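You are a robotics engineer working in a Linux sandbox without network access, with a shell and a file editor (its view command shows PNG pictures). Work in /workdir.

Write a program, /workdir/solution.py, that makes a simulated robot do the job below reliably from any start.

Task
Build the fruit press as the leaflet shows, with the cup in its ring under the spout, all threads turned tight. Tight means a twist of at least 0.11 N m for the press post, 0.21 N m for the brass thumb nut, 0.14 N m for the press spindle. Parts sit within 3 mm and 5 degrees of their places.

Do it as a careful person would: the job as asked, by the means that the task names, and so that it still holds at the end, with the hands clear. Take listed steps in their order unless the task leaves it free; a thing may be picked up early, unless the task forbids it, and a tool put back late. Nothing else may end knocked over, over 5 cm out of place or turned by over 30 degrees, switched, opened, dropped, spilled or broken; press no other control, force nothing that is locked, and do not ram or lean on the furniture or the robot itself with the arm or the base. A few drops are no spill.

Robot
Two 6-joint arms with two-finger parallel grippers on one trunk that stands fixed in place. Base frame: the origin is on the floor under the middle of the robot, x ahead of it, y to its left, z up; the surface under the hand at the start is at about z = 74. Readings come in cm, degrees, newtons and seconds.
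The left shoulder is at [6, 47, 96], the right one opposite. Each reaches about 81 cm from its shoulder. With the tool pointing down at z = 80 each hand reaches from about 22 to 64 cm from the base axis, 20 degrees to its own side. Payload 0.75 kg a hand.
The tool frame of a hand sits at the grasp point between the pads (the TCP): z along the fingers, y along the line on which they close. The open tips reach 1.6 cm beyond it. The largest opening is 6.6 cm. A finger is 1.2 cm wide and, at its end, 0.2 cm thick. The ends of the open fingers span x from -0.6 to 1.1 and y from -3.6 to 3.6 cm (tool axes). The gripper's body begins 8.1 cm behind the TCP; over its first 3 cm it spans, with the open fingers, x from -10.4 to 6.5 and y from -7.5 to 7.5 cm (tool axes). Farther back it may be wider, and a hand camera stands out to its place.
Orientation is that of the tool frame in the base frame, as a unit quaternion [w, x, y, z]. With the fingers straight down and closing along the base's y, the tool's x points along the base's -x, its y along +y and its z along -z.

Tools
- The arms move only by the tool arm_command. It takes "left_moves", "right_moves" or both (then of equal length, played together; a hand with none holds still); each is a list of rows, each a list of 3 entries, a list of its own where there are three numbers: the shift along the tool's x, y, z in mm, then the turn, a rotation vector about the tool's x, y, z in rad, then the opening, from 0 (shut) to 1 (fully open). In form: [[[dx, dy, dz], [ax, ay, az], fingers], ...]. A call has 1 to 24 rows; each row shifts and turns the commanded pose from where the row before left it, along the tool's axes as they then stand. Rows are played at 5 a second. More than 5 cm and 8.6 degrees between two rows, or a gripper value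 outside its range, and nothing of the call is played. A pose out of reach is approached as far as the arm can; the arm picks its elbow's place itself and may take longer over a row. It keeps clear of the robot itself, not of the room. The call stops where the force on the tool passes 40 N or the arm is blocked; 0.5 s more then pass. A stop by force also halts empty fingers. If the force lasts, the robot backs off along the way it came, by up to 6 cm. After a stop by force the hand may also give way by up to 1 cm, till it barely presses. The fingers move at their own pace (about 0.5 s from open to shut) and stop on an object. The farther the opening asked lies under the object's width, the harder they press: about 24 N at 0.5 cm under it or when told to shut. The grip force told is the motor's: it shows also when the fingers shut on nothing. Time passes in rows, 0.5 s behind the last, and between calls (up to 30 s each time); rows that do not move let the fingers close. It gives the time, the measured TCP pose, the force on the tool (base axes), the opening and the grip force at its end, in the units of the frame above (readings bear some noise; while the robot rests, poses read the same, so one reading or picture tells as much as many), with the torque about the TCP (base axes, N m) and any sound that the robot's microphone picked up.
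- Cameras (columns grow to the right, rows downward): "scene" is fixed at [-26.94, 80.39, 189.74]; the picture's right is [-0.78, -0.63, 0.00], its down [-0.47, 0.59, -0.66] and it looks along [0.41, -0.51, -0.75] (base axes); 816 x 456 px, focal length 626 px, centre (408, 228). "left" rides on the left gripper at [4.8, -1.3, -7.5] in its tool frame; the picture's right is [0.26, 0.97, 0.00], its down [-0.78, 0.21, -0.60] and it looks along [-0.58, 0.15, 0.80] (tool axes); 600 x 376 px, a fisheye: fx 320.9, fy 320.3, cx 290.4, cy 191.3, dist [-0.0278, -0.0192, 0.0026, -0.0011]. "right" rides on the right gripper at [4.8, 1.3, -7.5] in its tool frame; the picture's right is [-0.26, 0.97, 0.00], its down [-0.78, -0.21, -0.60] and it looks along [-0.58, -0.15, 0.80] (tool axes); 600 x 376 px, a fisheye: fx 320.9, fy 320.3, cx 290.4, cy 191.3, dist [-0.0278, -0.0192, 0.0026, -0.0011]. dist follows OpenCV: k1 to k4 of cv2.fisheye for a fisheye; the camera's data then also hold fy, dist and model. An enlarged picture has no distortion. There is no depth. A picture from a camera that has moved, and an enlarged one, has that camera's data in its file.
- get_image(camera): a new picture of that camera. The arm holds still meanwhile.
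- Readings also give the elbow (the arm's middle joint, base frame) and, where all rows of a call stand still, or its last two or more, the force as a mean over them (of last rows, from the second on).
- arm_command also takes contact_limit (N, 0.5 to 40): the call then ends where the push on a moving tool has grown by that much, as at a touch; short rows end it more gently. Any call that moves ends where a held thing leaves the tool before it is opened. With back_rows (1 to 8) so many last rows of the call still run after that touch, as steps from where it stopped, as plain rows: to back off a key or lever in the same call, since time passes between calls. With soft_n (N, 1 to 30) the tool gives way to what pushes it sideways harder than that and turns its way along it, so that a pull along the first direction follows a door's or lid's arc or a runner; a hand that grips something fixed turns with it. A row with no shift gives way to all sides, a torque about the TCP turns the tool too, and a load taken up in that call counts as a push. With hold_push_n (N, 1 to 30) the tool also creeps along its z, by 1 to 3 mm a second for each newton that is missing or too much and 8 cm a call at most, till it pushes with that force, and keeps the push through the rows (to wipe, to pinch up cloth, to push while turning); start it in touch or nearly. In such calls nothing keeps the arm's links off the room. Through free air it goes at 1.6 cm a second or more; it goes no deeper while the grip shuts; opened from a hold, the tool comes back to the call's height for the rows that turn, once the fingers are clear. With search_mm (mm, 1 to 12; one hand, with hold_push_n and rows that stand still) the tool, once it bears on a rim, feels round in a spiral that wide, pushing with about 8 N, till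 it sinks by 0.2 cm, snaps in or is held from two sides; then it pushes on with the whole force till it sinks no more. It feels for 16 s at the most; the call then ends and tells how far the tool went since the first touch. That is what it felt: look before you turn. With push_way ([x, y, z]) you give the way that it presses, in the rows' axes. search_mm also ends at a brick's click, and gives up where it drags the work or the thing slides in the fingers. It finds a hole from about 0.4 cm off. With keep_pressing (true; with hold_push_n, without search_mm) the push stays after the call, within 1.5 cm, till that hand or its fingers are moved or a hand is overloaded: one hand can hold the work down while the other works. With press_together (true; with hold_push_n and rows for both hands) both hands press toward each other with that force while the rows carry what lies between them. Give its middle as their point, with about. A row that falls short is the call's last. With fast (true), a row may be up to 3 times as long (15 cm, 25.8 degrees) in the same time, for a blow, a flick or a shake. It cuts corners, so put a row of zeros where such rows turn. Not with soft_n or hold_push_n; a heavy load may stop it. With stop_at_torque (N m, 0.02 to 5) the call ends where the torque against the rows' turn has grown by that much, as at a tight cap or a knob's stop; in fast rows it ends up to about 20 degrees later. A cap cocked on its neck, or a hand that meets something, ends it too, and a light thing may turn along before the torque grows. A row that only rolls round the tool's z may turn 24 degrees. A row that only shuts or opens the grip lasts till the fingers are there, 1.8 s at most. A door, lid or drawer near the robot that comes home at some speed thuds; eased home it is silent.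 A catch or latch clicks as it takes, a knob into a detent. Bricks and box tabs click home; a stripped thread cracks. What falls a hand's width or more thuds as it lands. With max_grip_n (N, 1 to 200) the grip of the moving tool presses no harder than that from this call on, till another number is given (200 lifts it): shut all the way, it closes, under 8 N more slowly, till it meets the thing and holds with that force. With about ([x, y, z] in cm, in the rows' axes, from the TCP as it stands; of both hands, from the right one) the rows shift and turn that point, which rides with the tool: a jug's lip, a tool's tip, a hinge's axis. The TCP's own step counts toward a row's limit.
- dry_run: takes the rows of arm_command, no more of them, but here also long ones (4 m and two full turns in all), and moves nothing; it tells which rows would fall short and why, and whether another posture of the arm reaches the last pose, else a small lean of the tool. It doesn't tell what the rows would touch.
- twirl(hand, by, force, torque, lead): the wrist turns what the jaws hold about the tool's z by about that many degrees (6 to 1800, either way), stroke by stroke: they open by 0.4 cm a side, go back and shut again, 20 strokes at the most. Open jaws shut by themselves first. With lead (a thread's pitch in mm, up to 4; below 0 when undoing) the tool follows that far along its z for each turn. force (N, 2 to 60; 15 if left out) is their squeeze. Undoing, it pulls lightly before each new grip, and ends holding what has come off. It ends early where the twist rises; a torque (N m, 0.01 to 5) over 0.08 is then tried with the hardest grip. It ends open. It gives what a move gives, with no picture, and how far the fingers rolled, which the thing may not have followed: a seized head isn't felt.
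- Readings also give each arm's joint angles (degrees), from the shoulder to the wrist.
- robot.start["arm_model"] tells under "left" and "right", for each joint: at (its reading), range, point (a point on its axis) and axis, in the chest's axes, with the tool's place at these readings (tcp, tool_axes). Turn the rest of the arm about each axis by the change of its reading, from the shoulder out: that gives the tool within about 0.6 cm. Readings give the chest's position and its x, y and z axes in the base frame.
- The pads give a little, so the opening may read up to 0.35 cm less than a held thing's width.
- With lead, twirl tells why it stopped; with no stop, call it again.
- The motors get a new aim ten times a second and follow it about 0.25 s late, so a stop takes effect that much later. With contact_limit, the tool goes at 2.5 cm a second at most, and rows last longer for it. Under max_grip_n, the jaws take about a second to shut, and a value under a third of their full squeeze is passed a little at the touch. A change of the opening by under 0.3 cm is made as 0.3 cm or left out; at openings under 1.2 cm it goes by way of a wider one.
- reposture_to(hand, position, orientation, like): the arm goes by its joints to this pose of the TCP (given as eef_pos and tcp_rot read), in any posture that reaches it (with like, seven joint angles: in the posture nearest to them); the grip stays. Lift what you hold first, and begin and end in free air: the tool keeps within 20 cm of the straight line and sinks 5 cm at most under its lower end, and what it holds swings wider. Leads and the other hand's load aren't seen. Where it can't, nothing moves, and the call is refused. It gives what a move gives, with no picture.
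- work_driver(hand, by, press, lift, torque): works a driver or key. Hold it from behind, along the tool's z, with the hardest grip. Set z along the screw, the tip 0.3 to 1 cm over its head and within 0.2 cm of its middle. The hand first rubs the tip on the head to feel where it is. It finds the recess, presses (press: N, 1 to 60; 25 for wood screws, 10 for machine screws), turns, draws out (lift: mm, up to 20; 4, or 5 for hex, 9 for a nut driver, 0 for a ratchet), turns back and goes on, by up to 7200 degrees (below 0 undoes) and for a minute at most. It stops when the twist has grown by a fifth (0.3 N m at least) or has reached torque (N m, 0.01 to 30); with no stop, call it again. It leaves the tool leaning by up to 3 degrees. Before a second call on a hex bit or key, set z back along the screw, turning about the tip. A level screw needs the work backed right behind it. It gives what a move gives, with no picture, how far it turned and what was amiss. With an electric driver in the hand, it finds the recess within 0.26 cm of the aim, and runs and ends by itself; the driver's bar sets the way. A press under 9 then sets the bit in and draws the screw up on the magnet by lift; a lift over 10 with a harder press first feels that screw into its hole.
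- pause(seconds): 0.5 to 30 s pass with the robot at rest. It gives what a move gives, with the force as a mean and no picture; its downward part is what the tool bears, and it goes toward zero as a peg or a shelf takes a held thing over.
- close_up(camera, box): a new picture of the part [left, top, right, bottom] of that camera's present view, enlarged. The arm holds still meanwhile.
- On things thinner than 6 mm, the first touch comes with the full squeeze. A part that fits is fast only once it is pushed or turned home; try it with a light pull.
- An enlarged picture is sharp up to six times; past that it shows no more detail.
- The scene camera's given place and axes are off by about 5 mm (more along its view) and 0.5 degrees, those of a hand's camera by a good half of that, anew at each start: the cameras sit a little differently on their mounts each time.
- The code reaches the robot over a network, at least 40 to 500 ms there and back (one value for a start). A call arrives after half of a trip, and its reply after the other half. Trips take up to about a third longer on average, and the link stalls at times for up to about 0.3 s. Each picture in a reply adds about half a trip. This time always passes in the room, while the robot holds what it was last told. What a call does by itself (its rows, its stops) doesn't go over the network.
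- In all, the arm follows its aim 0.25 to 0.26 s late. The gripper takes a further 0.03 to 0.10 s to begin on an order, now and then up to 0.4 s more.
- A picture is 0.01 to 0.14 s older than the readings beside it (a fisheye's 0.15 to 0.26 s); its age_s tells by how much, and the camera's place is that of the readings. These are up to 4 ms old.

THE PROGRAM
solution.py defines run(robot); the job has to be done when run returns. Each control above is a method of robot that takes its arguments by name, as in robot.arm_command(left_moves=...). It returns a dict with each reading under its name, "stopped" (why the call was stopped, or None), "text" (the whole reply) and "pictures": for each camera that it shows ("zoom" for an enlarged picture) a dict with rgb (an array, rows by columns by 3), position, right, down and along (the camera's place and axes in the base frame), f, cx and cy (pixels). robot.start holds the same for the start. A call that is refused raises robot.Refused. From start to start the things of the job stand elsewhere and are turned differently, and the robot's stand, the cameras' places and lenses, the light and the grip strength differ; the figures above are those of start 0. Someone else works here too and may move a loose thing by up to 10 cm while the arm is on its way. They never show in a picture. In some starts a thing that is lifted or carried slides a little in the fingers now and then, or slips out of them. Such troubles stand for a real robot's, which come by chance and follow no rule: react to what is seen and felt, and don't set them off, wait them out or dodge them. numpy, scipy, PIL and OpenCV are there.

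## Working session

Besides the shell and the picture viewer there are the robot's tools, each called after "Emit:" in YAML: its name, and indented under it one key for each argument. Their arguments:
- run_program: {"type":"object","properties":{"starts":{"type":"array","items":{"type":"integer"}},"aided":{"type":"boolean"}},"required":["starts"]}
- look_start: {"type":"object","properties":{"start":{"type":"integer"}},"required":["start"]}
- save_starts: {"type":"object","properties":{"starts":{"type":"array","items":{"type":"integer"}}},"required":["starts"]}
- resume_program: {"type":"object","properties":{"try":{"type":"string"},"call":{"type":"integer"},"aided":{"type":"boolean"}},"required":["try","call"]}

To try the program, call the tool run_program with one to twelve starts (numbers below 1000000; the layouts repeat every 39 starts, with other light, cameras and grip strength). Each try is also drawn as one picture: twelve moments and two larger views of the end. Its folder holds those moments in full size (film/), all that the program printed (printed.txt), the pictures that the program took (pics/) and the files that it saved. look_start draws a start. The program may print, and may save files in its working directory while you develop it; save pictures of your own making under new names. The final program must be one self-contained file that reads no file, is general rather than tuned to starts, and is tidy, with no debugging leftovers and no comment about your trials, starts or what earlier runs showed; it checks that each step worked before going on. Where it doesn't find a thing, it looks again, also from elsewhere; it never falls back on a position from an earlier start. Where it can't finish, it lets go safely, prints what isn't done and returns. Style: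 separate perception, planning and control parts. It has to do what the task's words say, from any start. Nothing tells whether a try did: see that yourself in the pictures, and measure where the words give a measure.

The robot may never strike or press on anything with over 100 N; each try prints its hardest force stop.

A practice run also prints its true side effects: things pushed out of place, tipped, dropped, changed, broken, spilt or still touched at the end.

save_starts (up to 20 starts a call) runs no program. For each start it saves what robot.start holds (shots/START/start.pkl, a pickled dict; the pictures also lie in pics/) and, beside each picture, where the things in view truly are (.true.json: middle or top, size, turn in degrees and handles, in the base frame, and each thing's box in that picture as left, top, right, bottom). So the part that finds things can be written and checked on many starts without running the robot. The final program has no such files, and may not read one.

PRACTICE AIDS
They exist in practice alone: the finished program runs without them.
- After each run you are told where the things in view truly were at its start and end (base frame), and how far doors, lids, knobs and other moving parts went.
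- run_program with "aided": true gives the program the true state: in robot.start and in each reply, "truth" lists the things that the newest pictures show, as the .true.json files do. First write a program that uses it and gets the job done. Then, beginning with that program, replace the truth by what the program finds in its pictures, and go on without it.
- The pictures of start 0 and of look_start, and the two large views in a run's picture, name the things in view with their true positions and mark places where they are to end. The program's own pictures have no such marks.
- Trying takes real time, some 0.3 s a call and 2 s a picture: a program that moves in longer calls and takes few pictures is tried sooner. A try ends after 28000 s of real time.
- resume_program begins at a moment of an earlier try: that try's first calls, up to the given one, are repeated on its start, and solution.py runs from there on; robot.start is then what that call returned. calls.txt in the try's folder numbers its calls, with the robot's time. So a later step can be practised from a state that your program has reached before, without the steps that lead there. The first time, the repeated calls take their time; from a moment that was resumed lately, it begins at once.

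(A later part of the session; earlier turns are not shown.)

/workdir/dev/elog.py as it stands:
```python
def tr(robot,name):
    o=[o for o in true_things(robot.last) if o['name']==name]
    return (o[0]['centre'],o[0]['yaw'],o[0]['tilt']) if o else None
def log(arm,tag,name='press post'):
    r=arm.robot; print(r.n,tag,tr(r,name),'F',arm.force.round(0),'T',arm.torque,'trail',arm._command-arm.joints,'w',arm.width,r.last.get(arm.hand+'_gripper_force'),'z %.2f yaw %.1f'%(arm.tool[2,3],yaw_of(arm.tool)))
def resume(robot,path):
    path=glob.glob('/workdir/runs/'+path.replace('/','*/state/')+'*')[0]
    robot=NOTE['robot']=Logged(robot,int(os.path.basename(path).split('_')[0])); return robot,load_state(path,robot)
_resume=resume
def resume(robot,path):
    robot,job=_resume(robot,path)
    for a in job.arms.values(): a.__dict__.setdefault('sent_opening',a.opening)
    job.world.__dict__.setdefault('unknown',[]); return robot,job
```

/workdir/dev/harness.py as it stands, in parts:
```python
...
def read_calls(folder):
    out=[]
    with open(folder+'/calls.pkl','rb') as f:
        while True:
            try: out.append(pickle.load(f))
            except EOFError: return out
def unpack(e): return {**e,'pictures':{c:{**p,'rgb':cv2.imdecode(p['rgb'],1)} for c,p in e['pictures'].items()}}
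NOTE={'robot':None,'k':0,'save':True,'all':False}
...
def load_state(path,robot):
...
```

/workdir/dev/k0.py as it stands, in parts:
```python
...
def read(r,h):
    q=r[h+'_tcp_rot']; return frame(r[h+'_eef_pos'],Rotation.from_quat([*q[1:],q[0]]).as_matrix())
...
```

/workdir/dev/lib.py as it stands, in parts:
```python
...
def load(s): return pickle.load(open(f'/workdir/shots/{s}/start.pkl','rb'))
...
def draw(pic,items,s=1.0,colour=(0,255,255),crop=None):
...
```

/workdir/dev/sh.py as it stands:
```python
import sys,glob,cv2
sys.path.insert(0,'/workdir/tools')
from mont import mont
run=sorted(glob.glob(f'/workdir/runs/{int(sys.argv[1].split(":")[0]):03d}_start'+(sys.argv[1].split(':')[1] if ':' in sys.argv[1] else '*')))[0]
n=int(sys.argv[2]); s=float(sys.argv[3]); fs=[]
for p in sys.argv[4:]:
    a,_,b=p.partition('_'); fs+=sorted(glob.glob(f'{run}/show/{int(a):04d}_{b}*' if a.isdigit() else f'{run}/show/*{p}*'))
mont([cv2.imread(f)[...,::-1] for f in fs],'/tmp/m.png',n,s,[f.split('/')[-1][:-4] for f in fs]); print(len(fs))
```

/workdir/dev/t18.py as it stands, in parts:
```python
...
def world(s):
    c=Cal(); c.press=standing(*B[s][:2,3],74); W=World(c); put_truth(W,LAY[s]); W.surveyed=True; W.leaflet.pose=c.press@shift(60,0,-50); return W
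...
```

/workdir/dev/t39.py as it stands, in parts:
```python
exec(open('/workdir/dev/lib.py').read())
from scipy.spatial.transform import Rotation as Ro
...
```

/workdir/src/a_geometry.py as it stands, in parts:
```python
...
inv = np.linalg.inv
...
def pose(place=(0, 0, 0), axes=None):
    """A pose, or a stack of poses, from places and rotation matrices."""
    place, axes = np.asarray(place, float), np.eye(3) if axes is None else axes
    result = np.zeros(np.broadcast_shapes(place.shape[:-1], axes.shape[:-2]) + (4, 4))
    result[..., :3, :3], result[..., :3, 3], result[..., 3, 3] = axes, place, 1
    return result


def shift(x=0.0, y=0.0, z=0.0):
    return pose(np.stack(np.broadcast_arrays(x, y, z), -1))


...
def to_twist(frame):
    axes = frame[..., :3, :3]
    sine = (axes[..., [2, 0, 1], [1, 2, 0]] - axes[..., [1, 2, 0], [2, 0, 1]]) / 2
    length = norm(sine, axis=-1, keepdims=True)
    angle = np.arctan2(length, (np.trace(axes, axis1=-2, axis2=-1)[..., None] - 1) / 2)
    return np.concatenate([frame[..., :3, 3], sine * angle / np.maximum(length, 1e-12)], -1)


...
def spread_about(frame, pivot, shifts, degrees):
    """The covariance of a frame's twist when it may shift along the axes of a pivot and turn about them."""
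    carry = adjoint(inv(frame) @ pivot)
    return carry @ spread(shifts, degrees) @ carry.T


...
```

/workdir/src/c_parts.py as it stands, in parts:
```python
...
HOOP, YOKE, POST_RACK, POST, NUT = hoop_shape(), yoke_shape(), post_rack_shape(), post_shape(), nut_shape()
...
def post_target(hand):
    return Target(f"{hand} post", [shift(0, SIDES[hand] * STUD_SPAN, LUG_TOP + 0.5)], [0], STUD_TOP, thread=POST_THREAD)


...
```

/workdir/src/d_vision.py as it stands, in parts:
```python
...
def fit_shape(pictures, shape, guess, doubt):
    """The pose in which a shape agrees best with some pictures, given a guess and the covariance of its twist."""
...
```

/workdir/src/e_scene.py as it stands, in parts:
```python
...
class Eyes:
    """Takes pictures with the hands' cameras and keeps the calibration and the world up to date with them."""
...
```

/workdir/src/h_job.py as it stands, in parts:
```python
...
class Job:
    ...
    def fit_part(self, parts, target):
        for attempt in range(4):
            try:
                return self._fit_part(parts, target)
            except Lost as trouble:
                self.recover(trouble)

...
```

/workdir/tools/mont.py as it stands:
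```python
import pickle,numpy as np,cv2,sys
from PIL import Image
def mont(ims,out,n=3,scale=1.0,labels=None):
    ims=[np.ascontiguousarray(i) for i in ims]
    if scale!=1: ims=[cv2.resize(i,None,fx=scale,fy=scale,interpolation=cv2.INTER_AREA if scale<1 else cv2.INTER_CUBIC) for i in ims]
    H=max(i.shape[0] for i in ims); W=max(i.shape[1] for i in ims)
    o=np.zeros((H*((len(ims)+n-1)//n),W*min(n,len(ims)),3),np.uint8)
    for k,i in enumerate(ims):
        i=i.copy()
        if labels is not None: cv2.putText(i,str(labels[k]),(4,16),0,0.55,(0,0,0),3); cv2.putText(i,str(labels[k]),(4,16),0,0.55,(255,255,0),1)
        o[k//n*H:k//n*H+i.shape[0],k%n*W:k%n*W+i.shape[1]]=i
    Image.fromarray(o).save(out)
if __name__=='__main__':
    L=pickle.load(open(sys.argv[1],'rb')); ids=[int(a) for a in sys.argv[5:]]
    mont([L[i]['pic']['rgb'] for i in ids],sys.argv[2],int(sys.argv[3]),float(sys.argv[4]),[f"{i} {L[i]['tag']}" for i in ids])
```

Emit:
run_program:
  starts: [23,26,21]
  aided: true

```text
start 23: the program ran to its end; ended at 428 s after 193 calls; force stops 0; side effects: fp post is still touched; picture: runs/032_start23/film.png
truly, at the start (base frame, cm): oak stave middle [53.6, 41.9, 79.7], turned -99.0 degrees; oak stave middle [53.0, 37.8, 79.7], turned -99.0 degrees; oak stave middle [52.3, 33.6, 79.7], turned -99.0 degrees; oak stave middle [51.6, 29.5, 79.7], turned -99.0 degrees; oak stave middle [50.9, 25.3, 79.7], turned -99.0 degrees; oak stave middle [59.2, 41.0, 79.7], turned -99.0 degrees; oak stave middle [58.5, 36.9, 79.7], turned -99.0 degrees; oak stave middle [57.8, 32.7, 79.7], turned -99.0 degrees; oak stave middle [57.1, 28.6, 79.7], turned -99.0 degrees; oak stave middle [56.5, 24.4, 79.7], turned -99.0 degrees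; basket hoop middle [56.4, -28.4, 74.8], turned -36.0 degrees; pressing ram middle [37.7, 30.0, 79.6], turned -80.0 degrees; press yoke middle [30.6, -24.9, 75.0], turned -89.0 degrees; enamel juice cup middle [36.4, 42.1, 75.7], turned -166.0 degrees; press post middle [38.3, -14.4, 83.7], turned -88.0 degrees; brass thumb nut middle [38.5, -19.3, 77.5], turned -88.0 degrees
truly, at the end (base frame, cm): oak stave middle [53.6, 41.9, 79.7], turned -99.0 degrees; oak stave middle [53.0, 37.8, 79.7], turned -99.0 degrees; oak stave middle [52.3, 33.6, 79.7], turned -99.0 degrees; oak stave middle [51.6, 29.5, 79.7], turned -99.0 degrees; oak stave middle [50.9, 25.3, 79.7], turned -99.0 degrees; oak stave middle [59.2, 41.0, 79.7], turned -99.0 degrees; oak stave middle [58.5, 36.9, 79.7], turned -99.0 degrees; oak stave middle [57.8, 32.7, 79.7], turned -99.0 degrees; oak stave middle [57.1, 28.6, 79.7], turned -99.0 degrees; oak stave middle [56.5, 24.4, 79.7], turned -99.0 degrees; basket hoop middle [56.4, -28.4, 74.8], turned -36.0 degrees; pressing ram middle [46.0, 4.8, 85.3], turned 110.0 degrees; press yoke middle [30.6, -24.9, 75.0], turned -89.0 degrees; enamel juice cup middle [36.4, 42.1, 75.7], turned -166.0 degrees; press post middle [46.0, 15.8, 87.9], turned -132.0 degrees; brass thumb nut middle [38.5, -19.3, 77.5], turned -88.0 degrees
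   STOP 135 stopped in row 6 (left hand): the torque grew by the amount asked; the commanded pose is now the measured one
   STOP 140 stopped in row 4 (left hand): the torque grew by the amount asked; the commanded pose is now the measured one
STUCK does not go in

start 26: the program ran to its end; ended at 881 s after 365 calls; force stops 0; side effects: fp nut is still touched; picture: runs/032_start26/film.png
truly, at the start (base frame, cm): oak stave middle [57.2, 49.4, 79.7], turned -91.0 degrees; oak stave middle [57.1, 45.2, 79.7], turned -91.0 degrees; oak stave middle [57.0, 41.0, 79.7], turned -91.0 degrees; oak stave middle [57.0, 36.8, 79.7], turned -91.0 degrees; oak stave middle [56.9, 32.6, 79.7], turned -91.0 degrees; oak stave middle [62.8, 49.2, 79.7], turned -91.0 degrees; oak stave middle [62.7, 45.0, 79.7], turned -91.0 degrees; oak stave middle [62.6, 40.9, 79.7], turned -91.0 degrees; oak stave middle [62.6, 36.7, 79.7], turned -91.0 degrees; oak stave middle [62.5, 32.5, 79.7], turned -91.0 degrees; basket hoop middle [62.0, -22.7, 74.8], turned -176.0 degrees; pressing ram middle [39.2, 32.9, 79.6], turned 87.0 degrees; press yoke middle [36.9, -18.1, 75.0], turned -88.0 degrees; enamel juice cup middle [36.9, 51.4, 75.7], turned 149.0 degrees; press post middle [45.2, -10.2, 83.7], turned -90.0 degrees; brass thumb nut middle [45.2, -15.1, 77.5], turned -90.0 degrees
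truly, at the end (base frame, cm): oak stave middle [57.2, 49.4, 79.7], turned -91.0 degrees; oak stave middle [57.1, 45.2, 79.7], turned -91.0 degrees; oak stave middle [57.0, 41.0, 79.7], turned -91.0 degrees; oak stave middle [57.0, 36.8, 79.7], turned -91.0 degrees; oak stave middle [56.9, 32.6, 79.7], turned -91.0 degrees; oak stave middle [62.8, 49.2, 79.7], turned -91.0 degrees; oak stave middle [62.7, 45.0, 79.7], turned -91.0 degrees; oak stave middle [62.6, 40.9, 79.7], turned -91.0 degrees; oak stave middle [62.6, 36.7, 79.7], turned -91.0 degrees; oak stave middle [62.5, 32.5, 79.7], turned -91.0 degrees; basket hoop middle [62.0, -22.7, 74.8], turned -176.0 degrees; pressing ram middle [51.1, 10.0, 85.3], turned 119.0 degrees; press yoke middle [51.1, 9.9, 93.4], turned 90.0 degrees; enamel juice cup middle [36.9, 51.4, 75.7], turned 149.0 degrees; press post middle [51.0, 20.8, 87.9], turned -151.0 degrees; brass thumb nut middle [51.0, 20.8, 94.6], turned -14.0 degrees
   STOP 134 stopped in row 6 (left hand): the torque grew by the amount asked; the commanded pose is now the measured one
   STOP 139 stopped in row 4 (left hand): the torque grew by the amount asked; the commanded pose is now the measured one
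   STOP 181 stopped in row 4 (right hand): the torque grew by the amount asked; the commanded pose is now the measured one
   STOP 186 stopped in row 14 (right hand): the torque grew by the amount asked; the commanded pose is now the measured one
   STOP 307 stopped in row 13 (left hand): the torque grew by the amount asked; the commanded pose is now the measured one
   STOP 313 stopped in row 8 (left hand): the torque grew by the amount asked; the commanded pose is now the measured one
STUCK does not go in

start 21: the program ran to its end; ended at 551 s after 232 calls; force stops 0; side effects: fp yoke is still touched; picture: runs/032_start21/film.png
truly, at the start (base frame, cm): oak stave middle [50.2, 41.4, 79.7], turned -90.0 degrees; oak stave middle [50.2, 37.2, 79.7], turned -90.0 degrees; oak stave middle [50.2, 33.0, 79.7], turned -90.0 degrees; oak stave middle [50.2, 28.8, 79.7], turned -90.0 degrees; oak stave middle [50.2, 24.6, 79.7], turned -90.0 degrees; oak stave middle [55.8, 41.4, 79.7], turned -90.0 degrees; oak stave middle [55.8, 37.2, 79.7], turned -90.0 degrees; oak stave middle [55.8, 33.0, 79.7], turned -90.0 degrees; oak stave middle [55.8, 28.8, 79.7], turned -90.0 degrees; oak stave middle [55.8, 24.6, 79.7], turned -90.0 degrees; basket hoop middle [59.2, -20.5, 74.8], turned 14.0 degrees; pressing ram middle [72.6, 34.1, 79.6], turned -56.0 degrees; press yoke middle [34.2, -24.7, 75.0], turned -89.0 degrees; enamel juice cup middle [40.3, 45.3, 75.7], turned -89.0 degrees; press post middle [43.8, -12.7, 83.7], turned -88.0 degrees; brass thumb nut middle [44.0, -17.6, 77.5], turned -88.0 degrees
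truly, at the end (base frame, cm): oak stave middle [50.2, 41.4, 79.7], turned -90.0 degrees; oak stave middle [50.2, 37.2, 79.7], turned -90.0 degrees; oak stave middle [50.2, 33.0, 79.7], turned -90.0 degrees; oak stave middle [50.2, 28.8, 79.7], turned -90.0 degrees; oak stave middle [50.2, 24.6, 79.7], turned -90.0 degrees; oak stave middle [55.8, 41.4, 79.7], turned -90.0 degrees; oak stave middle [55.8, 37.2, 79.7], turned -90.0 degrees; oak stave middle [55.8, 33.0, 79.7], turned -90.0 degrees; oak stave middle [55.8, 28.8, 79.7], turned -90.0 degrees; oak stave middle [55.8, 24.6, 79.7], turned -90.0 degrees; basket hoop middle [59.2, -20.5, 74.8], turned 14.0 degrees; pressing ram middle [50.9, 5.0, 85.3], turned -110.0 degrees; press yoke middle [50.9, 4.9, 96.2], turned 90.0 degrees; enamel juice cup middle [40.3, 45.3, 75.7], turned -89.0 degrees; press post middle [51.0, 15.8, 87.9], turned -30.0 degrees; brass thumb nut middle [44.0, -17.6, 77.5], turned -88.0 degrees
   STOP 125 stopped in row 11 (left hand): the torque grew by the amount asked; the commanded pose is now the measured one
   STOP 131 stopped in row 8 (left hand): the torque grew by the amount asked; the commanded pose is now the measured one
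   STOP 173 stopped in row 13 (right hand): the torque grew by the amount asked; the commanded pose is now the measured one
   STOP 178 stopped in row 13 (right hand): the torque grew by the amount asked; the commanded pose is now the measured one
STUCK does not go in
```

```bash
cd /workdir; tail -n 62 runs/032_start23/notes.txt | cut -c1-210
```

```text
[96] side view merit=-10.27 stay=False sight=[ -6.   -14.04  18.71]
[99] anchor left support=0.78 seen=294 err=[-0.14 -0.03  0.    0.02  0.11  0.05]
[100] anchor right support=0.86 seen=157 err=[-0.06 -0.05 -0.02 -0.06  0.12  0.04]
[100] measure post 2 left support=0.87 seen=160 err=[ 0.   -0.    0.   -0.01 -0.01 -0.  ]
[100] measure post 2 right support=0.87 seen=160 err=[ 0.   -0.    0.   -0.01 -0.01 -0.  ]
[100] placed post 2 off=[ 0.   -0.    0.   -0.01 -0.01 -0.  ] at=[ 0.   10.8   7.48] yaw=0.00
[100] sweep left tilt=0 span=325.00
[108] stroke turned=325.00 stops=0 width=1.72 twist=-0.05 off=[ 0.08 -0.05 -0.1 ] true=([46.0, 15.8, 88.3], -103.0, 0)
[115] stroke turned=650.00 stops=0 width=1.72 twist=-0.00 off=[-0.01 -0.04  0.03] true=([46.0, 15.8, 88.2], -66.0, 0)
[122] stroke turned=975.00 stops=0 width=1.72 twist=-0.06 off=[-0.01 -0.04 -0.05] true=([46.0, 15.8, 88.1], -30.0, 0)
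[129] stroke turned=1300.00 stops=0 width=1.72 twist=-0.04 off=[-0.06 -0.05  0.1 ] true=([46.0, 15.8, 88.0], 8.0, 0)
[135] stroke turned=1435.00 stops=1 width=1.72 twist=0.12 off=[-0.04  0.06  0.01] true=([46.0, 15.8, 87.9], -130.0, 0)
[140] stroke turned=1435.00 stops=2 width=1.72 twist=0.10 off=[-0.07 -0.07  0.1 ] true=([46.0, 15.8, 87.9], -131.0, 0)
[145] side view merit=-12.53 stay=False sight=[-18.5  -12.13   9.68]
[148] anchor left support=0.73 seen=207 err=[-0.09  0.17 -0.28  0.25  0.25 -0.01]
[149] anchor right support=0.88 seen=161 err=[-0.06  0.04  0.04  0.01  0.09  0.01]
[149] measure post 2 left support=0.83 seen=160 err=[-0.01 -0.    0.   -0.01  0.06 -0.  ]
[149] measure post 2 right support=0.83 seen=160 err=[-0.01 -0.    0.   -0.01  0.06 -0.  ]
[149] placed post 2 off=[-0.01 -0.    0.   -0.01  0.06 -0.  ] at=[-0.01 10.8   6.98] yaw=-0.00
[149] pick post 1 right cost=0.04 width=1.80 at=[ 0.   0.  10.3] tilt=9.90
[152] locate post rack support=0.77 seen=157 err=[-0.04 -0.05  0.06 -0.1   0.16  0.1 ]
[152] locate post 1 support=0.79 seen=80 err=[ 0.    0.01  0.01  0.01 -0.01  0.  ]
[154] approach 0 off=0.25 miss=[-0.15 -0.19 -0.08] force=[-0.7 -0.3  1.7]
[155] approach 1 off=0.06 miss=[-0.02 -0.05 -0.05] force=[0.3 0.1 1.4]
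[156] closed post 1 width=1.72 wanted=1.80 error=[-0.06  0.02  0.04  0.18 -0.06 -0.11] grip=32.80
[157] seat right post cost=0.02 seat=0
[157] side view merit=-3.84 stay=False sight=[-27.98  -1.9   15.81]
[163] anchor left support=0.75 seen=390 err=[-0.04  0.12 -0.04  0.08  0.21  0.07]
[164] anchor right support=0.73 seen=158 err=[ 0.01 -0.02 -0.08  0.2  -0.02 -0.15]
[164] measure post 1 left support=0.64 seen=114 err=[ 0.12 -0.04  0.06 -0.47  0.03  0.  ]
[164] measure post 1 right support=0.64 seen=114 err=[ 0.12 -0.04  0.06 -0.47  0.03  0.  ]
[165] approach 0 off=0.25 miss=[ 0.1  -0.23 -0.17] force=[1.9 2.4 9.7]
[166] approach 1 off=0.21 miss=[-0.2  -0.05 -0.13] force=[0.9 1.  5.2]
[167] approach 2 off=0.09 miss=[ 0.05 -0.07 -0.15] force=[2.1 2.6 9.5]
[168] pushed goal=-0.13 at=[ 0.37  0.16  0.52  0.58 -0.7   0.18] force=[ 2.7  1.3 13.9]
[169] side view merit=6.85 stay=True sight=[-28.07  -1.97  15.96]
[171] anchor left support=0.74 seen=384 err=[-0.03  0.11 -0.01  0.07  0.19  0.08]
[172] anchor right support=0.71 seen=217 err=[-0.07  0.05 -0.05  0.17  0.05 -0.1 ]
[172] measure post 1 left support=0.70 seen=104 err=[-0.83 -0.22  0.2  -1.69  3.49  0.09]
[172] measure post 1 right support=0.70 seen=104 err=[-0.83 -0.22  0.2  -1.69  3.49  0.09]
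[173] approach 0 off=0.11 miss=[-0.06 -0.08 -0.04] force=[ 3.1  2.  10.6]
[174] approach 1 off=0.09 miss=[ 0.09 -0.02 -0.04] force=[1.8 1.5 9.4]
[175] pushed goal=-0.13 at=[ 0.46  0.12  0.61  0.79 -0.71 -0.29] force=[ 2.4  0.7 11.6]
[176] side view merit=2.69 stay=True sight=[-28.08  -1.97  15.95]
[178] anchor left support=0.74 seen=383 err=[ 0.01  0.12 -0.02  0.09  0.17  0.11]
[179] anchor right support=0.73 seen=151 err=[-0.    0.02 -0.07  0.12  0.05 -0.12]
[179] measure post 1 left support=0.76 seen=94 err=[-1.06 -0.4  -0.2  -1.88  6.5   0.08]
[179] measure post 1 right support=0.76 seen=94 err=[-1.06 -0.4  -0.2  -1.88  6.5   0.08]
[180] approach 0 off=0.09 miss=[-0.08 -0.02 -0.17] force=[1.1 2.2 9.3]
[181] pushed goal=-0.13 at=[ 0.27  0.13  0.48  0.4  -0.62  0.33] force=[ 2.6  1.4 12.2]
[182] side view merit=1.64 stay=True sight=[-28.09  -1.97  15.95]
[184] anchor left support=0.73 seen=386 err=[ 0.    0.11 -0.02  0.07  0.18  0.13]
[185] anchor right support=0.73 seen=100 err=[ 0.05  0.01 -0.    0.09 -0.05  0.05]
[185] measure post 1 left support=0.62 seen=85 err=[-0.87 -0.29  0.15 -1.71  5.59  0.03]
[185] measure post 1 right support=0.62 seen=85 err=[-0.87 -0.29  0.15 -1.71  5.59  0.03]
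[186] approach 0 off=0.11 miss=[ 0.08 -0.06 -0.12] force=[1.3 1.6 8.3]
[187] approach 1 off=0.15 miss=[-0.04 -0.14 -0.12] force=[-0.2  0.5  5.2]
[188] approach 2 off=0.19 miss=[-0.19  0.   -0.13] force=[-1.9 -0.1  3.2]
[189] approach 3 off=0.14 miss=[-0.14  0.01 -0.11] force=[-0.6  0.1  3.7]
[190] approach 4 off=0.14 miss=[-0.1  -0.1  -0.12] force=[ 0.3 -0.1  2.2]
[191] approach 5 off=0.18 miss=[ 0.15  0.09 -0.12] force=[-0.3  0.4  6.6]
[192] pushed goal=-0.13 at=[ 0.51  0.29  0.54  0.86 -0.83  0.19] force=[ 1.5  1.4 11.4]
```

```bash
cd /workdir; grep -E "stroke|sweep|placed" runs/032_start26/notes.txt | cut -c1-190; tail -n 28 runs/032_start26/notes.txt | cut -c1-190; echo; tail -n 32 runs/032_start21/notes.txt | cut -c1-190
```

```text
[69] placed ram off=[ 0.19  0.    0.    0.1  -0.28  0.  ] at=[0.19 0.   5.68] yaw=-0.00
[99] placed post 2 off=[ 0.    0.   -0.    0.   -0.03  0.  ] at=[ 0.   10.8   7.48] yaw=0.00
[99] sweep left tilt=0 span=325.00
[107] stroke turned=325.00 stops=0 width=1.71 twist=-0.04 off=[-0.06 -0.01 -0.06] true=([51.0, 20.8, 88.3], -130.0, 0)
[114] stroke turned=650.00 stops=0 width=1.71 twist=0.02 off=[ 0.02 -0.01 -0.11] true=([51.0, 20.8, 88.2], -94.0, 0)
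[121] stroke turned=975.00 stops=0 width=1.71 twist=0.01 off=[-0.05 -0.04 -0.21] true=([51.0, 20.8, 88.1], -57.0, 0)
[128] stroke turned=1300.00 stops=0 width=1.71 twist=-0.03 off=[-0.03 -0.   -0.1 ] true=([51.0, 20.8, 88.0], -22.0, 0)
[134] stroke turned=1430.00 stops=1 width=1.71 twist=0.13 off=[-0.01  0.03 -0.08] true=([51.0, 20.8, 87.9], -149.0, 0)
[139] stroke turned=1430.00 stops=2 width=1.71 twist=0.12 off=[ 0.09 -0.02 -0.02] true=([51.0, 20.8, 87.9], -151.0, 0)
[148] placed post 2 off=[-0.   -0.   -0.   -0.01  0.01 -0.  ] at=[-0.   10.8   6.98] yaw=-0.00
[171] placed post 1 off=[ 0.    0.01  0.    0.05 -0.01 -0.  ] at=[  0.   -10.79   7.48] yaw=-0.00
[171] sweep right tilt=45 span=115.00
[175] stroke turned=115.00 stops=0 width=1.71 twist=-0.08 off=[0.02 0.01 0.1 ] true=([51.0, 20.8, 87.9], -151.0, 0)
[178] stroke turned=230.00 stops=0 width=1.71 twist=-0.07 off=[ 0.02 -0.03  0.07] true=([51.0, 20.8, 87.9], -151.0, 0)
[181] stroke turned=245.00 stops=1 width=1.71 twist=0.11 off=[0.2  0.02 0.01] true=([51.0, 20.8, 87.9], -151.0, 0)
[186] stroke turned=265.00 stops=2 width=1.71 twist=0.12 off=[-0.22 -0.01 -0.2 ] true=([51.0, 20.8, 87.9], -151.0, 0)
[193] placed post 1 off=[ 0.    0.    0.42  0.11 -0.02 -0.  ] at=[  0.  -10.8   7.4] yaw=-0.00
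[239] placed yoke off=[-0.08 -0.05  0.19 -0.27  0.85  0.18] at=[ 0.05 -0.08 18.37] yaw=90.18
[259] placed nut 2 off=[-0.04 -0.    0.01  0.14  0.02  0.  ] at=[-0.04 10.8  20.54] yaw=0.00
[259] sweep left tilt=0 span=325.00
[266] stroke turned=325.00 stops=0 width=2.86 twist=-0.05 off=[ 0.   -0.02 -0.03] true=([51.0, 20.8, 95.2], -5.0, 0)
[273] stroke turned=650.00 stops=0 width=2.83 twist=-0.04 off=[-0.05 -0.03 -0.03] true=([51.0, 20.8, 95.1], 31.0, 0)
[280] stroke turned=975.00 stops=0 width=2.84 twist=-0.02 off=[-0.04 -0.03 -0.04] true=([51.0, 20.8, 95.0], 64.0, 0)
[287] stroke turned=1300.00 stops=0 width=2.88 twist=-0.05 off=[-0.02 -0.01 -0.06] true=([51.0, 20.8, 94.9], 99.0, 0)
[294] stroke turned=1625.00 stops=0 width=2.90 twist=-0.05 off=[ 0.   -0.02 -0.01] true=([51.0, 20.8, 94.8], 134.0, 0)
[301] stroke turned=1950.00 stops=0 width=2.90 twist=-0.06 off=[-0.09  0.   -0.  ] true=([51.0, 20.8, 94.7], 171.0, 0)
[307] stroke turned=2140.00 stops=1 width=2.83 twist=0.20 off=[-0.05  0.06 -0.06] true=([51.0, 20.8, 94.6], -13.0, 0)
[313] stroke turned=2150.00 stops=2 width=2.83 twist=0.03 off=[ 0.05 -0.05  0.01] true=([51.0, 20.8, 94.6], -14.0, 0)
[321] placed nut 2 off=[-0.   -0.01  0.01 -0.17  0.12 -0.  ] at=[-0.   10.79 19.73] yaw=-0.00
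[341] anchor left support=0.69 seen=69 err=[ 0.17 -0.4   0.21 -0.47 -0.43 -0.21]
[342] anchor right support=0.71 seen=77 err=[-0.11  0.06  0.04 -0.02  0.24  0.04]
[342] measure nut 1 left support=0.67 seen=62 err=[ 0.03 -0.04 -0.04  0.15 -0.49  0.02]
[342] measure nut 1 right support=0.67 seen=62 err=[ 0.03 -0.04 -0.04  0.15 -0.49  0.02]
[343] approach 0 off=0.11 miss=[ 0.07 -0.08  0.57] force=[ 3.7  3.3 -1.2]
[344] approach 1 off=0.09 miss=[0.03 0.08 0.39] force=[6.5 6.  0.3]
[345] pushed goal=-0.50 at=[ 0.08  0.02  0.33  0.37 -0.31 -0.25] force=[3.6 4.7 5. ]
[346] side view merit=11.88 stay=True sight=[ 4.68 19.57 13.59]
[348] anchor left support=0.68 seen=69 err=[ 0.17 -0.49  0.27 -0.57 -0.48 -0.23]
[349] anchor right support=0.69 seen=71 err=[-0.03  0.02  0.02  0.01  0.16 -0.  ]
[349] measure nut 1 left support=0.55 seen=61 err=[-0.15 -0.1   0.06 -0.54  0.08 -0.03]
[349] measure nut 1 right support=0.55 seen=61 err=[-0.15 -0.1   0.06 -0.54  0.08 -0.03]
[350] approach 0 off=0.30 miss=[-0.26  0.12  0.38] force=[6.  5.  0.9]
[351] approach 1 off=0.26 miss=[ 0.16 -0.2   0.35] force=[5.5 6.3 0.9]
[352] approach 2 off=0.14 miss=[-0.04  0.13  0.41] force=[5.5 4.6 0.7]
[353] approach 3 off=0.33 miss=[ 0.21 -0.25  0.36] force=[5.9 4.9 2.3]
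[354] approach 4 off=0.27 miss=[-0.13  0.22  0.38] force=[5.9 5.3 2.4]
[355] approach 5 off=0.32 miss=[ 0.16 -0.26  0.35] force=[6.3 6.5 2.2]
[356] pushed goal=-0.50 at=[ 0.28 -0.1   0.63  0.37 -0.53 -0.2 ] force=[-2.6 -4.8  8.7]
[357] side view merit=9.38 stay=True sight=[ 4.68 19.57 13.6 ]
[359] anchor left support=0.37 seen=65 err=[-0.07 -0.04  0.04 -0.07 -0.01 -0.23]
[360] anchor right support=0.73 seen=84 err=[-0.06 -0.04  0.02 -0.17  0.16  0.05]
[360] measure nut 1 left support=0.54 seen=62 err=[ 0.28  0.25 -0.22  1.35 -0.86  0.05]
[360] measure nut 1 right support=0.54 seen=62 err=[ 0.28  0.25 -0.22  1.35 -0.86  0.05]
[361] approach 0 off=0.11 miss=[-0.08  0.06  0.4 ] force=[5.3 6.  0.6]
[362] approach 1 off=0.14 miss=[ 0.09 -0.09  0.11] force=[4.6 6.1 1.3]
[363] approach 2 off=0.06 miss=[-0.03  0.03  0.13] force=[6.6 6.8 1.5]
[364] pushed goal=-0.50 at=[ 0.17  0.08  0.16  0.3  -0.3   0.14] force=[ 0.  -1.2 11.9]

[203] side view merit=18.61 stay=True sight=[ 0.46 12.11 21.27]
[205] anchor left support=0.84 seen=487 err=[-0.35  0.19 -0.67  0.32  0.61  0.26]
[206] anchor right support=0.43 seen=71 err=[-0.05 -0.03 -0.07 -0.1   0.03 -0.02]
[206] measure yoke left support=0.64 seen=191 err=[-0.06 -0.   -0.09  0.77  2.66 -0.37]
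[206] measure yoke right support=0.64 seen=191 err=[-0.06 -0.   -0.09  0.77  2.66 -0.37]
[207] approach 0 off=0.12 miss=[-0.06 -0.04 -1.32] force=[ 2.2  1.6 -1.8]
[208] approach 1 off=0.14 miss=[ 0.11 -0.06 -0.82] force=[ 0.5  1.3 -1.8]
[209] approach 2 off=0.06 miss=[ 0.02 -0.03 -0.77] force=[ 2.2  1.6 -2. ]
[210] pushed goal=1.85 at=[-0.04 -0.04  1.54 -0.6  -0.15  0.18] force=[ 5.1  4.3 -3.7]
[211] pushed goal=-0.25 at=[ 0.08 -0.19  0.69 -0.52 -1.04 -0.2 ] force=[-1.1 -1.9 12.6]
[212] pushed goal=-0.70 at=[ 0.11 -0.19  0.78 -0.85 -1.56 -0.19] force=[-7.3 -7.7 14.1]
[213] side view merit=18.61 stay=True sight=[ 0.46 12.11 21.27]
[215] anchor left support=0.83 seen=561 err=[-0.39  0.22 -0.83  0.33  0.63  0.39]
[216] anchor right support=0.68 seen=33 err=[-0.02  0.04  0.04  0.06  0.01  0.02]
[216] measure yoke left support=0.53 seen=238 err=[ 0.01 -0.07 -0.03 -0.37 -0.    0.01]
[216] measure yoke right support=0.53 seen=238 err=[ 0.01 -0.07 -0.03 -0.37 -0.    0.01]
[217] approach 0 off=0.05 miss=[-0.02 -0.   -0.39] force=[ 2.   0.6 -0.7]
[218] pushed goal=1.85 at=[ 0.02  0.01  1.7  -0.09  0.06  0.25] force=[ 0.1 -0.5 -0.5]
[219] pushed goal=-0.25 at=[ 0.04 -0.15  0.52  0.29 -0.32 -0.4 ] force=[-0.6 -2.3 10.2]
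[220] pushed goal=-0.70 at=[ 0.07 -0.18  0.6   0.42 -0.83 -0.39] force=[-2.5 -4.8 15.6]
[221] side view merit=18.61 stay=True sight=[ 0.46 12.11 21.27]
[223] anchor left support=0.84 seen=563 err=[-0.41  0.23 -0.9   0.33  0.69  0.41]
[224] anchor right support=0.37 seen=65 err=[ 0.03  0.03  0.    0.01 -0.03  0.01]
[224] measure yoke left support=0.62 seen=199 err=[ 0.01 -0.02  0.   -0.32 -0.04 -0.07]
[224] measure yoke right support=0.62 seen=199 err=[ 0.01 -0.02  0.   -0.32 -0.04 -0.07]
[225] approach 0 off=0.12 miss=[-0.06 -0.04 -0.1 ] force=[0.6 1.2 0.3]
[226] approach 1 off=0.12 miss=[-0.07  0.02 -0.45] force=[0.1 0.8 0.1]
[227] approach 2 off=0.13 miss=[ 0.03 -0.05 -0.65] force=[ 3.1  2.9 -0.8]
[228] approach 3 off=0.07 miss=[-0.06 -0.03 -0.49] force=[ 1.4  0.2 -2.2]
[229] pushed goal=1.85 at=[ 0.01 -0.    1.68 -0.08 -0.37  0.  ] force=[-0.3 -1.3  0.8]
[230] pushed goal=-0.25 at=[ 0.06 -0.17  0.57  0.17 -0.74 -0.41] force=[-2.3 -4.2  8.7]
[231] pushed goal=-0.70 at=[ 0.11 -0.2   0.62  0.1  -1.01 -0.39] force=[-2.8 -3.1 13.4]
```

```bash
cd /workdir; ls runs/032_start23/show | tail -30 | tr '\n' ' '; python dev/sh.py 032:23 3 0.8 164_measure 172_measure 179_measure; grep stroke runs/032_start21/notes.txt | cut -c1-150
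```

```text
0083_anchor_left.jpg 0084_anchor_right.jpg 0084_measure_post2_left.jpg 0084_measure_post2_right.jpg 0099_anchor_left.jpg 0100_anchor_right.jpg 0100_measure_post2_left.jpg 0100_measure_post2_right.jpg 0148_anchor_left.jpg 0149_anchor_right.jpg 0149_measure_post2_left.jpg 0149_measure_post2_right.jpg 0152_locate_post1.jpg 0152_locate_postrack.jpg 0163_anchor_left.jpg 0164_anchor_right.jpg 0164_measure_post1_left.jpg 0164_measure_post1_right.jpg 0171_anchor_left.jpg 0172_anchor_right.jpg 0172_measure_post1_left.jpg 0172_measure_post1_right.jpg 0178_anchor_left.jpg 0179_anchor_right.jpg 0179_measure_post1_left.jpg 0179_measure_post1_right.jpg 0184_anchor_left.jpg 0185_anchor_right.jpg 0185_measure_post1_left.jpg 0185_measure_post1_right.jpg 6
[98] stroke turned=325.00 stops=0 width=1.72 twist=-0.04 off=[-0.16 -0.03  0.38] true=([51.0, 15.8, 88.3], 7.0, 0)
[105] stroke turned=650.00 stops=0 width=1.72 twist=-0.03 off=[-0.05 -0.04 -0.01] true=([51.0, 15.8, 88.2], 41.0, 0)
[112] stroke turned=975.00 stops=0 width=1.72 twist=-0.00 off=[-0.02 -0.03 -0.04] true=([51.0, 15.8, 88.1], 79.0, 0)
[119] stroke turned=1300.00 stops=0 width=1.72 twist=-0.04 off=[-0.01 -0.04 -0.04] true=([51.0, 15.8, 88.0], 116.0, 0)
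[125] stroke turned=1470.00 stops=1 width=1.72 twist=0.06 off=[-0.05  0.    0.01] true=([51.0, 15.8, 87.9], -30.0, 0)
[131] stroke turned=1480.00 stops=2 width=1.72 twist=0.12 off=[-0.03  0.02 -0.04] true=([51.0, 15.8, 87.9], -30.0, 0)
[169] stroke turned=140.00 stops=0 width=1.72 twist=-0.07 off=[ 0.22 -0.02  0.1 ] true=([51.0, 15.8, 87.9], -30.0, 0)
[173] stroke turned=210.00 stops=1 width=1.72 twist=0.06 off=[ 0.16 -0.01 -0.08] true=([51.0, 15.8, 87.9], -30.0, 0)
[178] stroke turned=225.00 stops=2 width=1.72 twist=0.10 off=[ 0.08  0.09 -0.09] true=([51.0, 15.8, 87.9], -30.0, 0)
```

View /tmp/m.png

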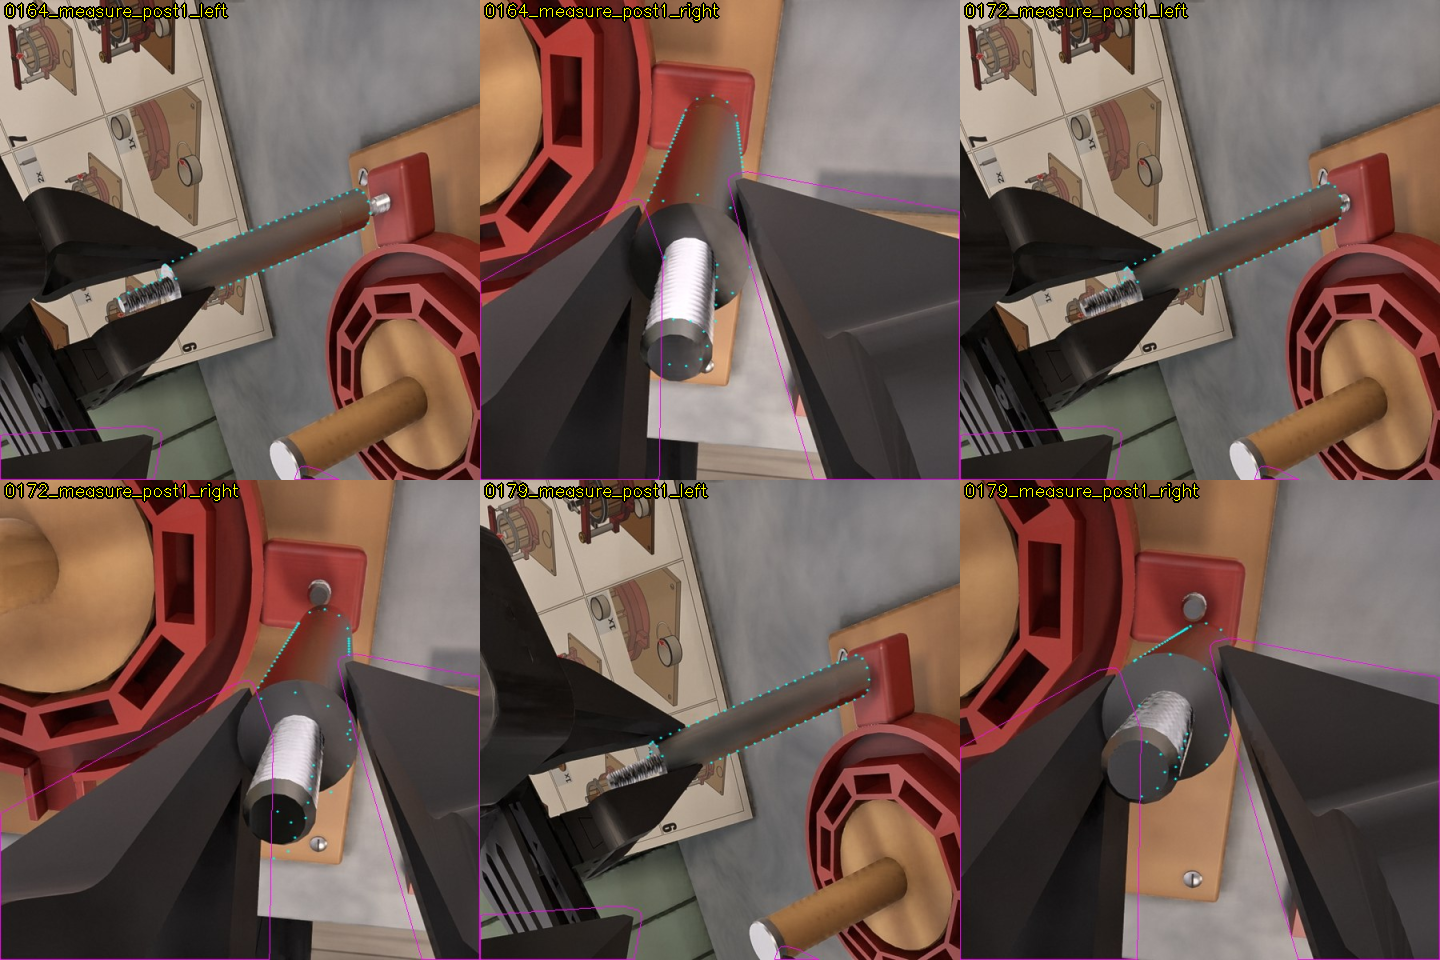

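```bash
cd /workdir; cat dev/lib.py; ls runs/032_start23 runs/032_start23/state; cat >> dev/harness.py <<'E'
def pack_picture(p):
    d={k:v for k,v in p.__dict__.items() if k not in('light','colours','rgb','covered','loads')}
    return d,cv2.imencode('.png',p.rgb,[cv2.IMWRITE_PNG_COMPRESSION,1])[1],cv2.imencode('.png',p.covered)[1]
def unpack_picture(t):
    p=object.__new__(Picture); p.__dict__.update(t[0]); p.rgb=cv2.imdecode(t[1],1); p.covered=cv2.imdecode(t[2],0)
    p.light=cv2.GaussianBlur((p.rgb/np.float32(128))**np.float32(2.2),(0,0),0.8); return p
def dump_case(tag,pictures,**kw):
    if NOTE['save']:
        os.makedirs('cases',exist_ok=True); r=NOTE['robot']
        pickle.dump(dict(kw,pictures=[pack_picture(p) for p in pictures]),open('cases/%04d_%s.pkl'%(r.n,tag.replace(' ','')),'wb'))
def load_case(path):
    c=pickle.load(open(path,'rb')); c['pictures']=[unpack_picture(t) for t in c['pictures']]; return c
_measure=Eyes.measure
def _dumping_measure(s,part,pictures,guess,*a,**k):
    out=_measure(s,part,pictures,guess,*a,**k); arm=[x for x in s.arms.values() if x.load is part]
    dump_case(('held_' if arm else 'placed_')+part.name,pictures,guess=guess,args=a,out=out,tool=arm[0].tool if arm else None,press=s.world.press); return out
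Eyes.measure=_dumping_measure
class Replay:
    class Refused(Exception): pass
    class End(Exception): pass
    def __init__(s,folder,n): s.log=read_calls(folder); s.n=n; s.last=unpack(s.log[n-1][2]); s.start=s.last
    def __getattr__(s,name):
        if name.startswith('_'): raise AttributeError(name)
        def call(**kw):
            if s.n>=len(s.log) or s.log[s.n][0]!=name: raise s.End(f'{s.n} {name}')
            s.n+=1; s.last=unpack(s.log[s.n-1][2]); return s.last
        return call
def replay(folder,state):
    path=glob.glob(folder+'/state/'+state+'*')[0]
    r=NOTE['robot']=Replay(folder,int(os.path.basename(path).split('_')[0])); return r,load_state(path,r)
E
cat > dev/t40.py <<'E'
exec(open('/workdir/dev/lib.py').read())
exec(open('/workdir/dev/elog.py').read())
os.makedirs('/tmp/rp',exist_ok=True); os.chdir('/tmp/rp')
r,job=replay('/workdir/runs/032_start23','149'); W=job.world; NOTE['save']=True
try: job.fit_part([p for p in W.posts if p.rack is W.post_rack],post_target('right'))
except Exception as e: print(repr(e))
print(os.listdir('cases'))
E
export OMP_NUM_THREADS=1 OPENBLAS_NUM_THREADS=1; time python dev/t40.py
```

```text
"""dev: loads the src modules into one namespace, plus drawing helpers"""
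import glob,sys,pickle,json,time
sys.path.insert(0,'/workdir/tools')
for _f in sorted(glob.glob('/workdir/src/*.py')): exec(compile(open(_f).read(),_f,'exec'))
from mont import mont
np.set_printoptions(suppress=True,linewidth=200,precision=2)
def load(s): return pickle.load(open(f'/workdir/shots/{s}/start.pkl','rb'))
def truth(s,cam='scene'): return json.load(open(glob.glob(f'/workdir/shots/{s}/pics/*{cam}.true.json')[0]))
def draw(pic,items,s=1.0,colour=(0,255,255),crop=None):
    im=cv2.resize(pic.rgb,None,fx=s,fy=s,interpolation=cv2.INTER_CUBIC); allu=[]
    for shape,frame in items:
        P=shape.outline(moved(inv(frame),pic.camera[:3,3]))[0]; P=P[pic.shows(frame,P,shape.solids)]
        for u in (pic.pixels(moved(inv(pic.camera)@frame,P))+0.5)*s-0.5:
            cv2.circle(im,tuple(np.round(u*16).astype(int)),12,colour,-1,cv2.LINE_AA,4); allu.append(u)
    cs,_=cv2.findContours(cv2.resize(pic.covered,None,fx=s,fy=s),cv2.RETR_EXTERNAL,cv2.CHAIN_APPROX_SIMPLE); cv2.drawContours(im,cs,-1,(255,0,255),1)
    if crop and allu:
        c=np.mean([np.min(allu,0),np.max(allu,0)],0); im=cv2.getRectSubPix(im,(crop,crop),tuple(map(float,np.round(c)+.5*(1-crop%2))))
    return im
exec(open('/workdir/dev/harness.py').read())
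def run_pictures(folder,cal,upto=10**9):
    out=[]
    for i,(n,kw,e) in enumerate(read_calls(folder)[:upto]):
        if 'left_joint angles' in e: last=e
        if n=='close_up' and kw['camera'] in SIDES:
            h=kw['camera']; p=Picture(unpack(e)['pictures']['zoom']); p.hand,p.joints,p.n,p.reply=h,joint_reading(last,h),i+1,last
            p.camera=cal.chains[h].camera(p.joints); p.robot_solids=[]; p.anchored=None; p.loads=[]
            for sign in (1,-1): p.cover(moved(inv(cal.chains[h].mount), finger_corners(last[h+'_gripper_width'], sign, (1.7, -4.4, -5.6))), 0.012 * p.focal)
            out.append(p)
    return out

def calibrated(name):
    mounts,press,S=pickle.load(open('/workdir/dev/sight2.pkl','rb'))[name]; cal=Calibration(mounts); cal.expect(press[:2,3],2)
    for s in S: cal.add(*s[:4])
    return cal
runs/032_start23:
calls.pkl
calls.txt
film
film.png
notes.txt
pics
printed.txt
show
solution.py
state

runs/032_start23/state:
149_post.pkl
193_stuck.pkl
72_ram.pkl
Stuck('does not go in')
['0164_held_post1.pkl', '0179_held_post1.pkl', '0172_held_post1.pkl', '0185_held_post1.pkl']
real	0m2.237s
user	0m2.126s
sys	0m0.108s
```

```bash
cd /workdir; cat > dev/t41.py <<'E'
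exec(open('/workdir/dev/lib.py').read())
ims=[]
for f in sorted(glob.glob('/tmp/rp/cases/*')):
    c=load_case(f); g=c['guess']; pads=c['tool']@shift(.3,0,1)
    for sh,dg in (([.25,.1,.25],[1.2,3,1.2]),([.25,.1,.25],[1.2,8,1.2]),([.4,.1,.4],[2,10,2])):
        fit=fit_shape(c['pictures'],POST,g,spread_about(g,pads,sh,dg))
        d=to_twist(inv(pads)@fit.pose@inv(g)@pads)*[1,1,1,57,57,57]
        print(f[-20:],'%.2f'%fit.support,fit.seen,d,'foot',(inv(c['press'])@fit.pose)[:3,3])
    ims.append(draw(c['pictures'][1],[(POST,fit.pose)],1.2,crop=560))
cv2.imwrite('/tmp/m.png',np.vstack([np.hstack(ims[:2]),np.hstack(ims[2:])])[...,::-1])
E
export OMP_NUM_THREADS=1 OPENBLAS_NUM_THREADS=1; time python dev/t41.py
```

```text
/0164_held_post1.pkl 0.64 114 [ 0.15 -0.   -0.04 -0.42 -0.19 -0.07] foot [  0.01 -10.91   8.81]
/0164_held_post1.pkl 0.65 114 [ 0.15  0.   -0.03 -0.39 -0.23 -0.07] foot [  0.   -10.91   8.81]
/0164_held_post1.pkl 0.64 113 [ 0.15 -0.   -0.04 -0.41 -0.19 -0.07] foot [  0.   -10.91   8.81]
/0172_held_post1.pkl 0.70 104 [-0.14 -0.15 -0.21 -0.38 -3.86 -0.13] foot [ -1.14 -11.05   8.93]
/0172_held_post1.pkl 0.61 103 [-0.05 -0.04 -0.18  0.37 -4.56  0.05] foot [ -1.18 -11.03   8.92]
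/0172_held_post1.pkl 0.63 104 [-0.05 -0.11 -0.18 -0.11 -4.53 -0.17] foot [ -1.17 -11.05   8.91]
/0179_held_post1.pkl 0.76 94 [-0.02  0.09  0.27  0.43 -6.75  0.13] foot [ -1.21 -11.27   8.42]
/0179_held_post1.pkl 0.60 94 [ 0.16  0.14  0.27  1.1  -9.17  0.29] foot [ -1.47 -11.29   8.54]
/0179_held_post1.pkl 0.52 94 [  0.22   0.15   0.48   1.4  -11.09   0.38] foot [ -1.7  -11.32   8.41]
/0185_held_post1.pkl 0.62 85 [ 0.16  0.03 -0.05  0.28 -5.84  0.12] foot [ -0.98 -11.23   8.81]
/0185_held_post1.pkl 0.62 87 [ 0.16  0.01 -0.06  0.17 -5.8   0.07] foot [ -0.98 -11.23   8.81]
/0185_held_post1.pkl 0.62 83 [ 0.2   0.04 -0.01  0.27 -5.8   0.14] foot [ -0.92 -11.22   8.78]
real	0m1.173s
user	0m1.127s
sys	0m0.048s
```

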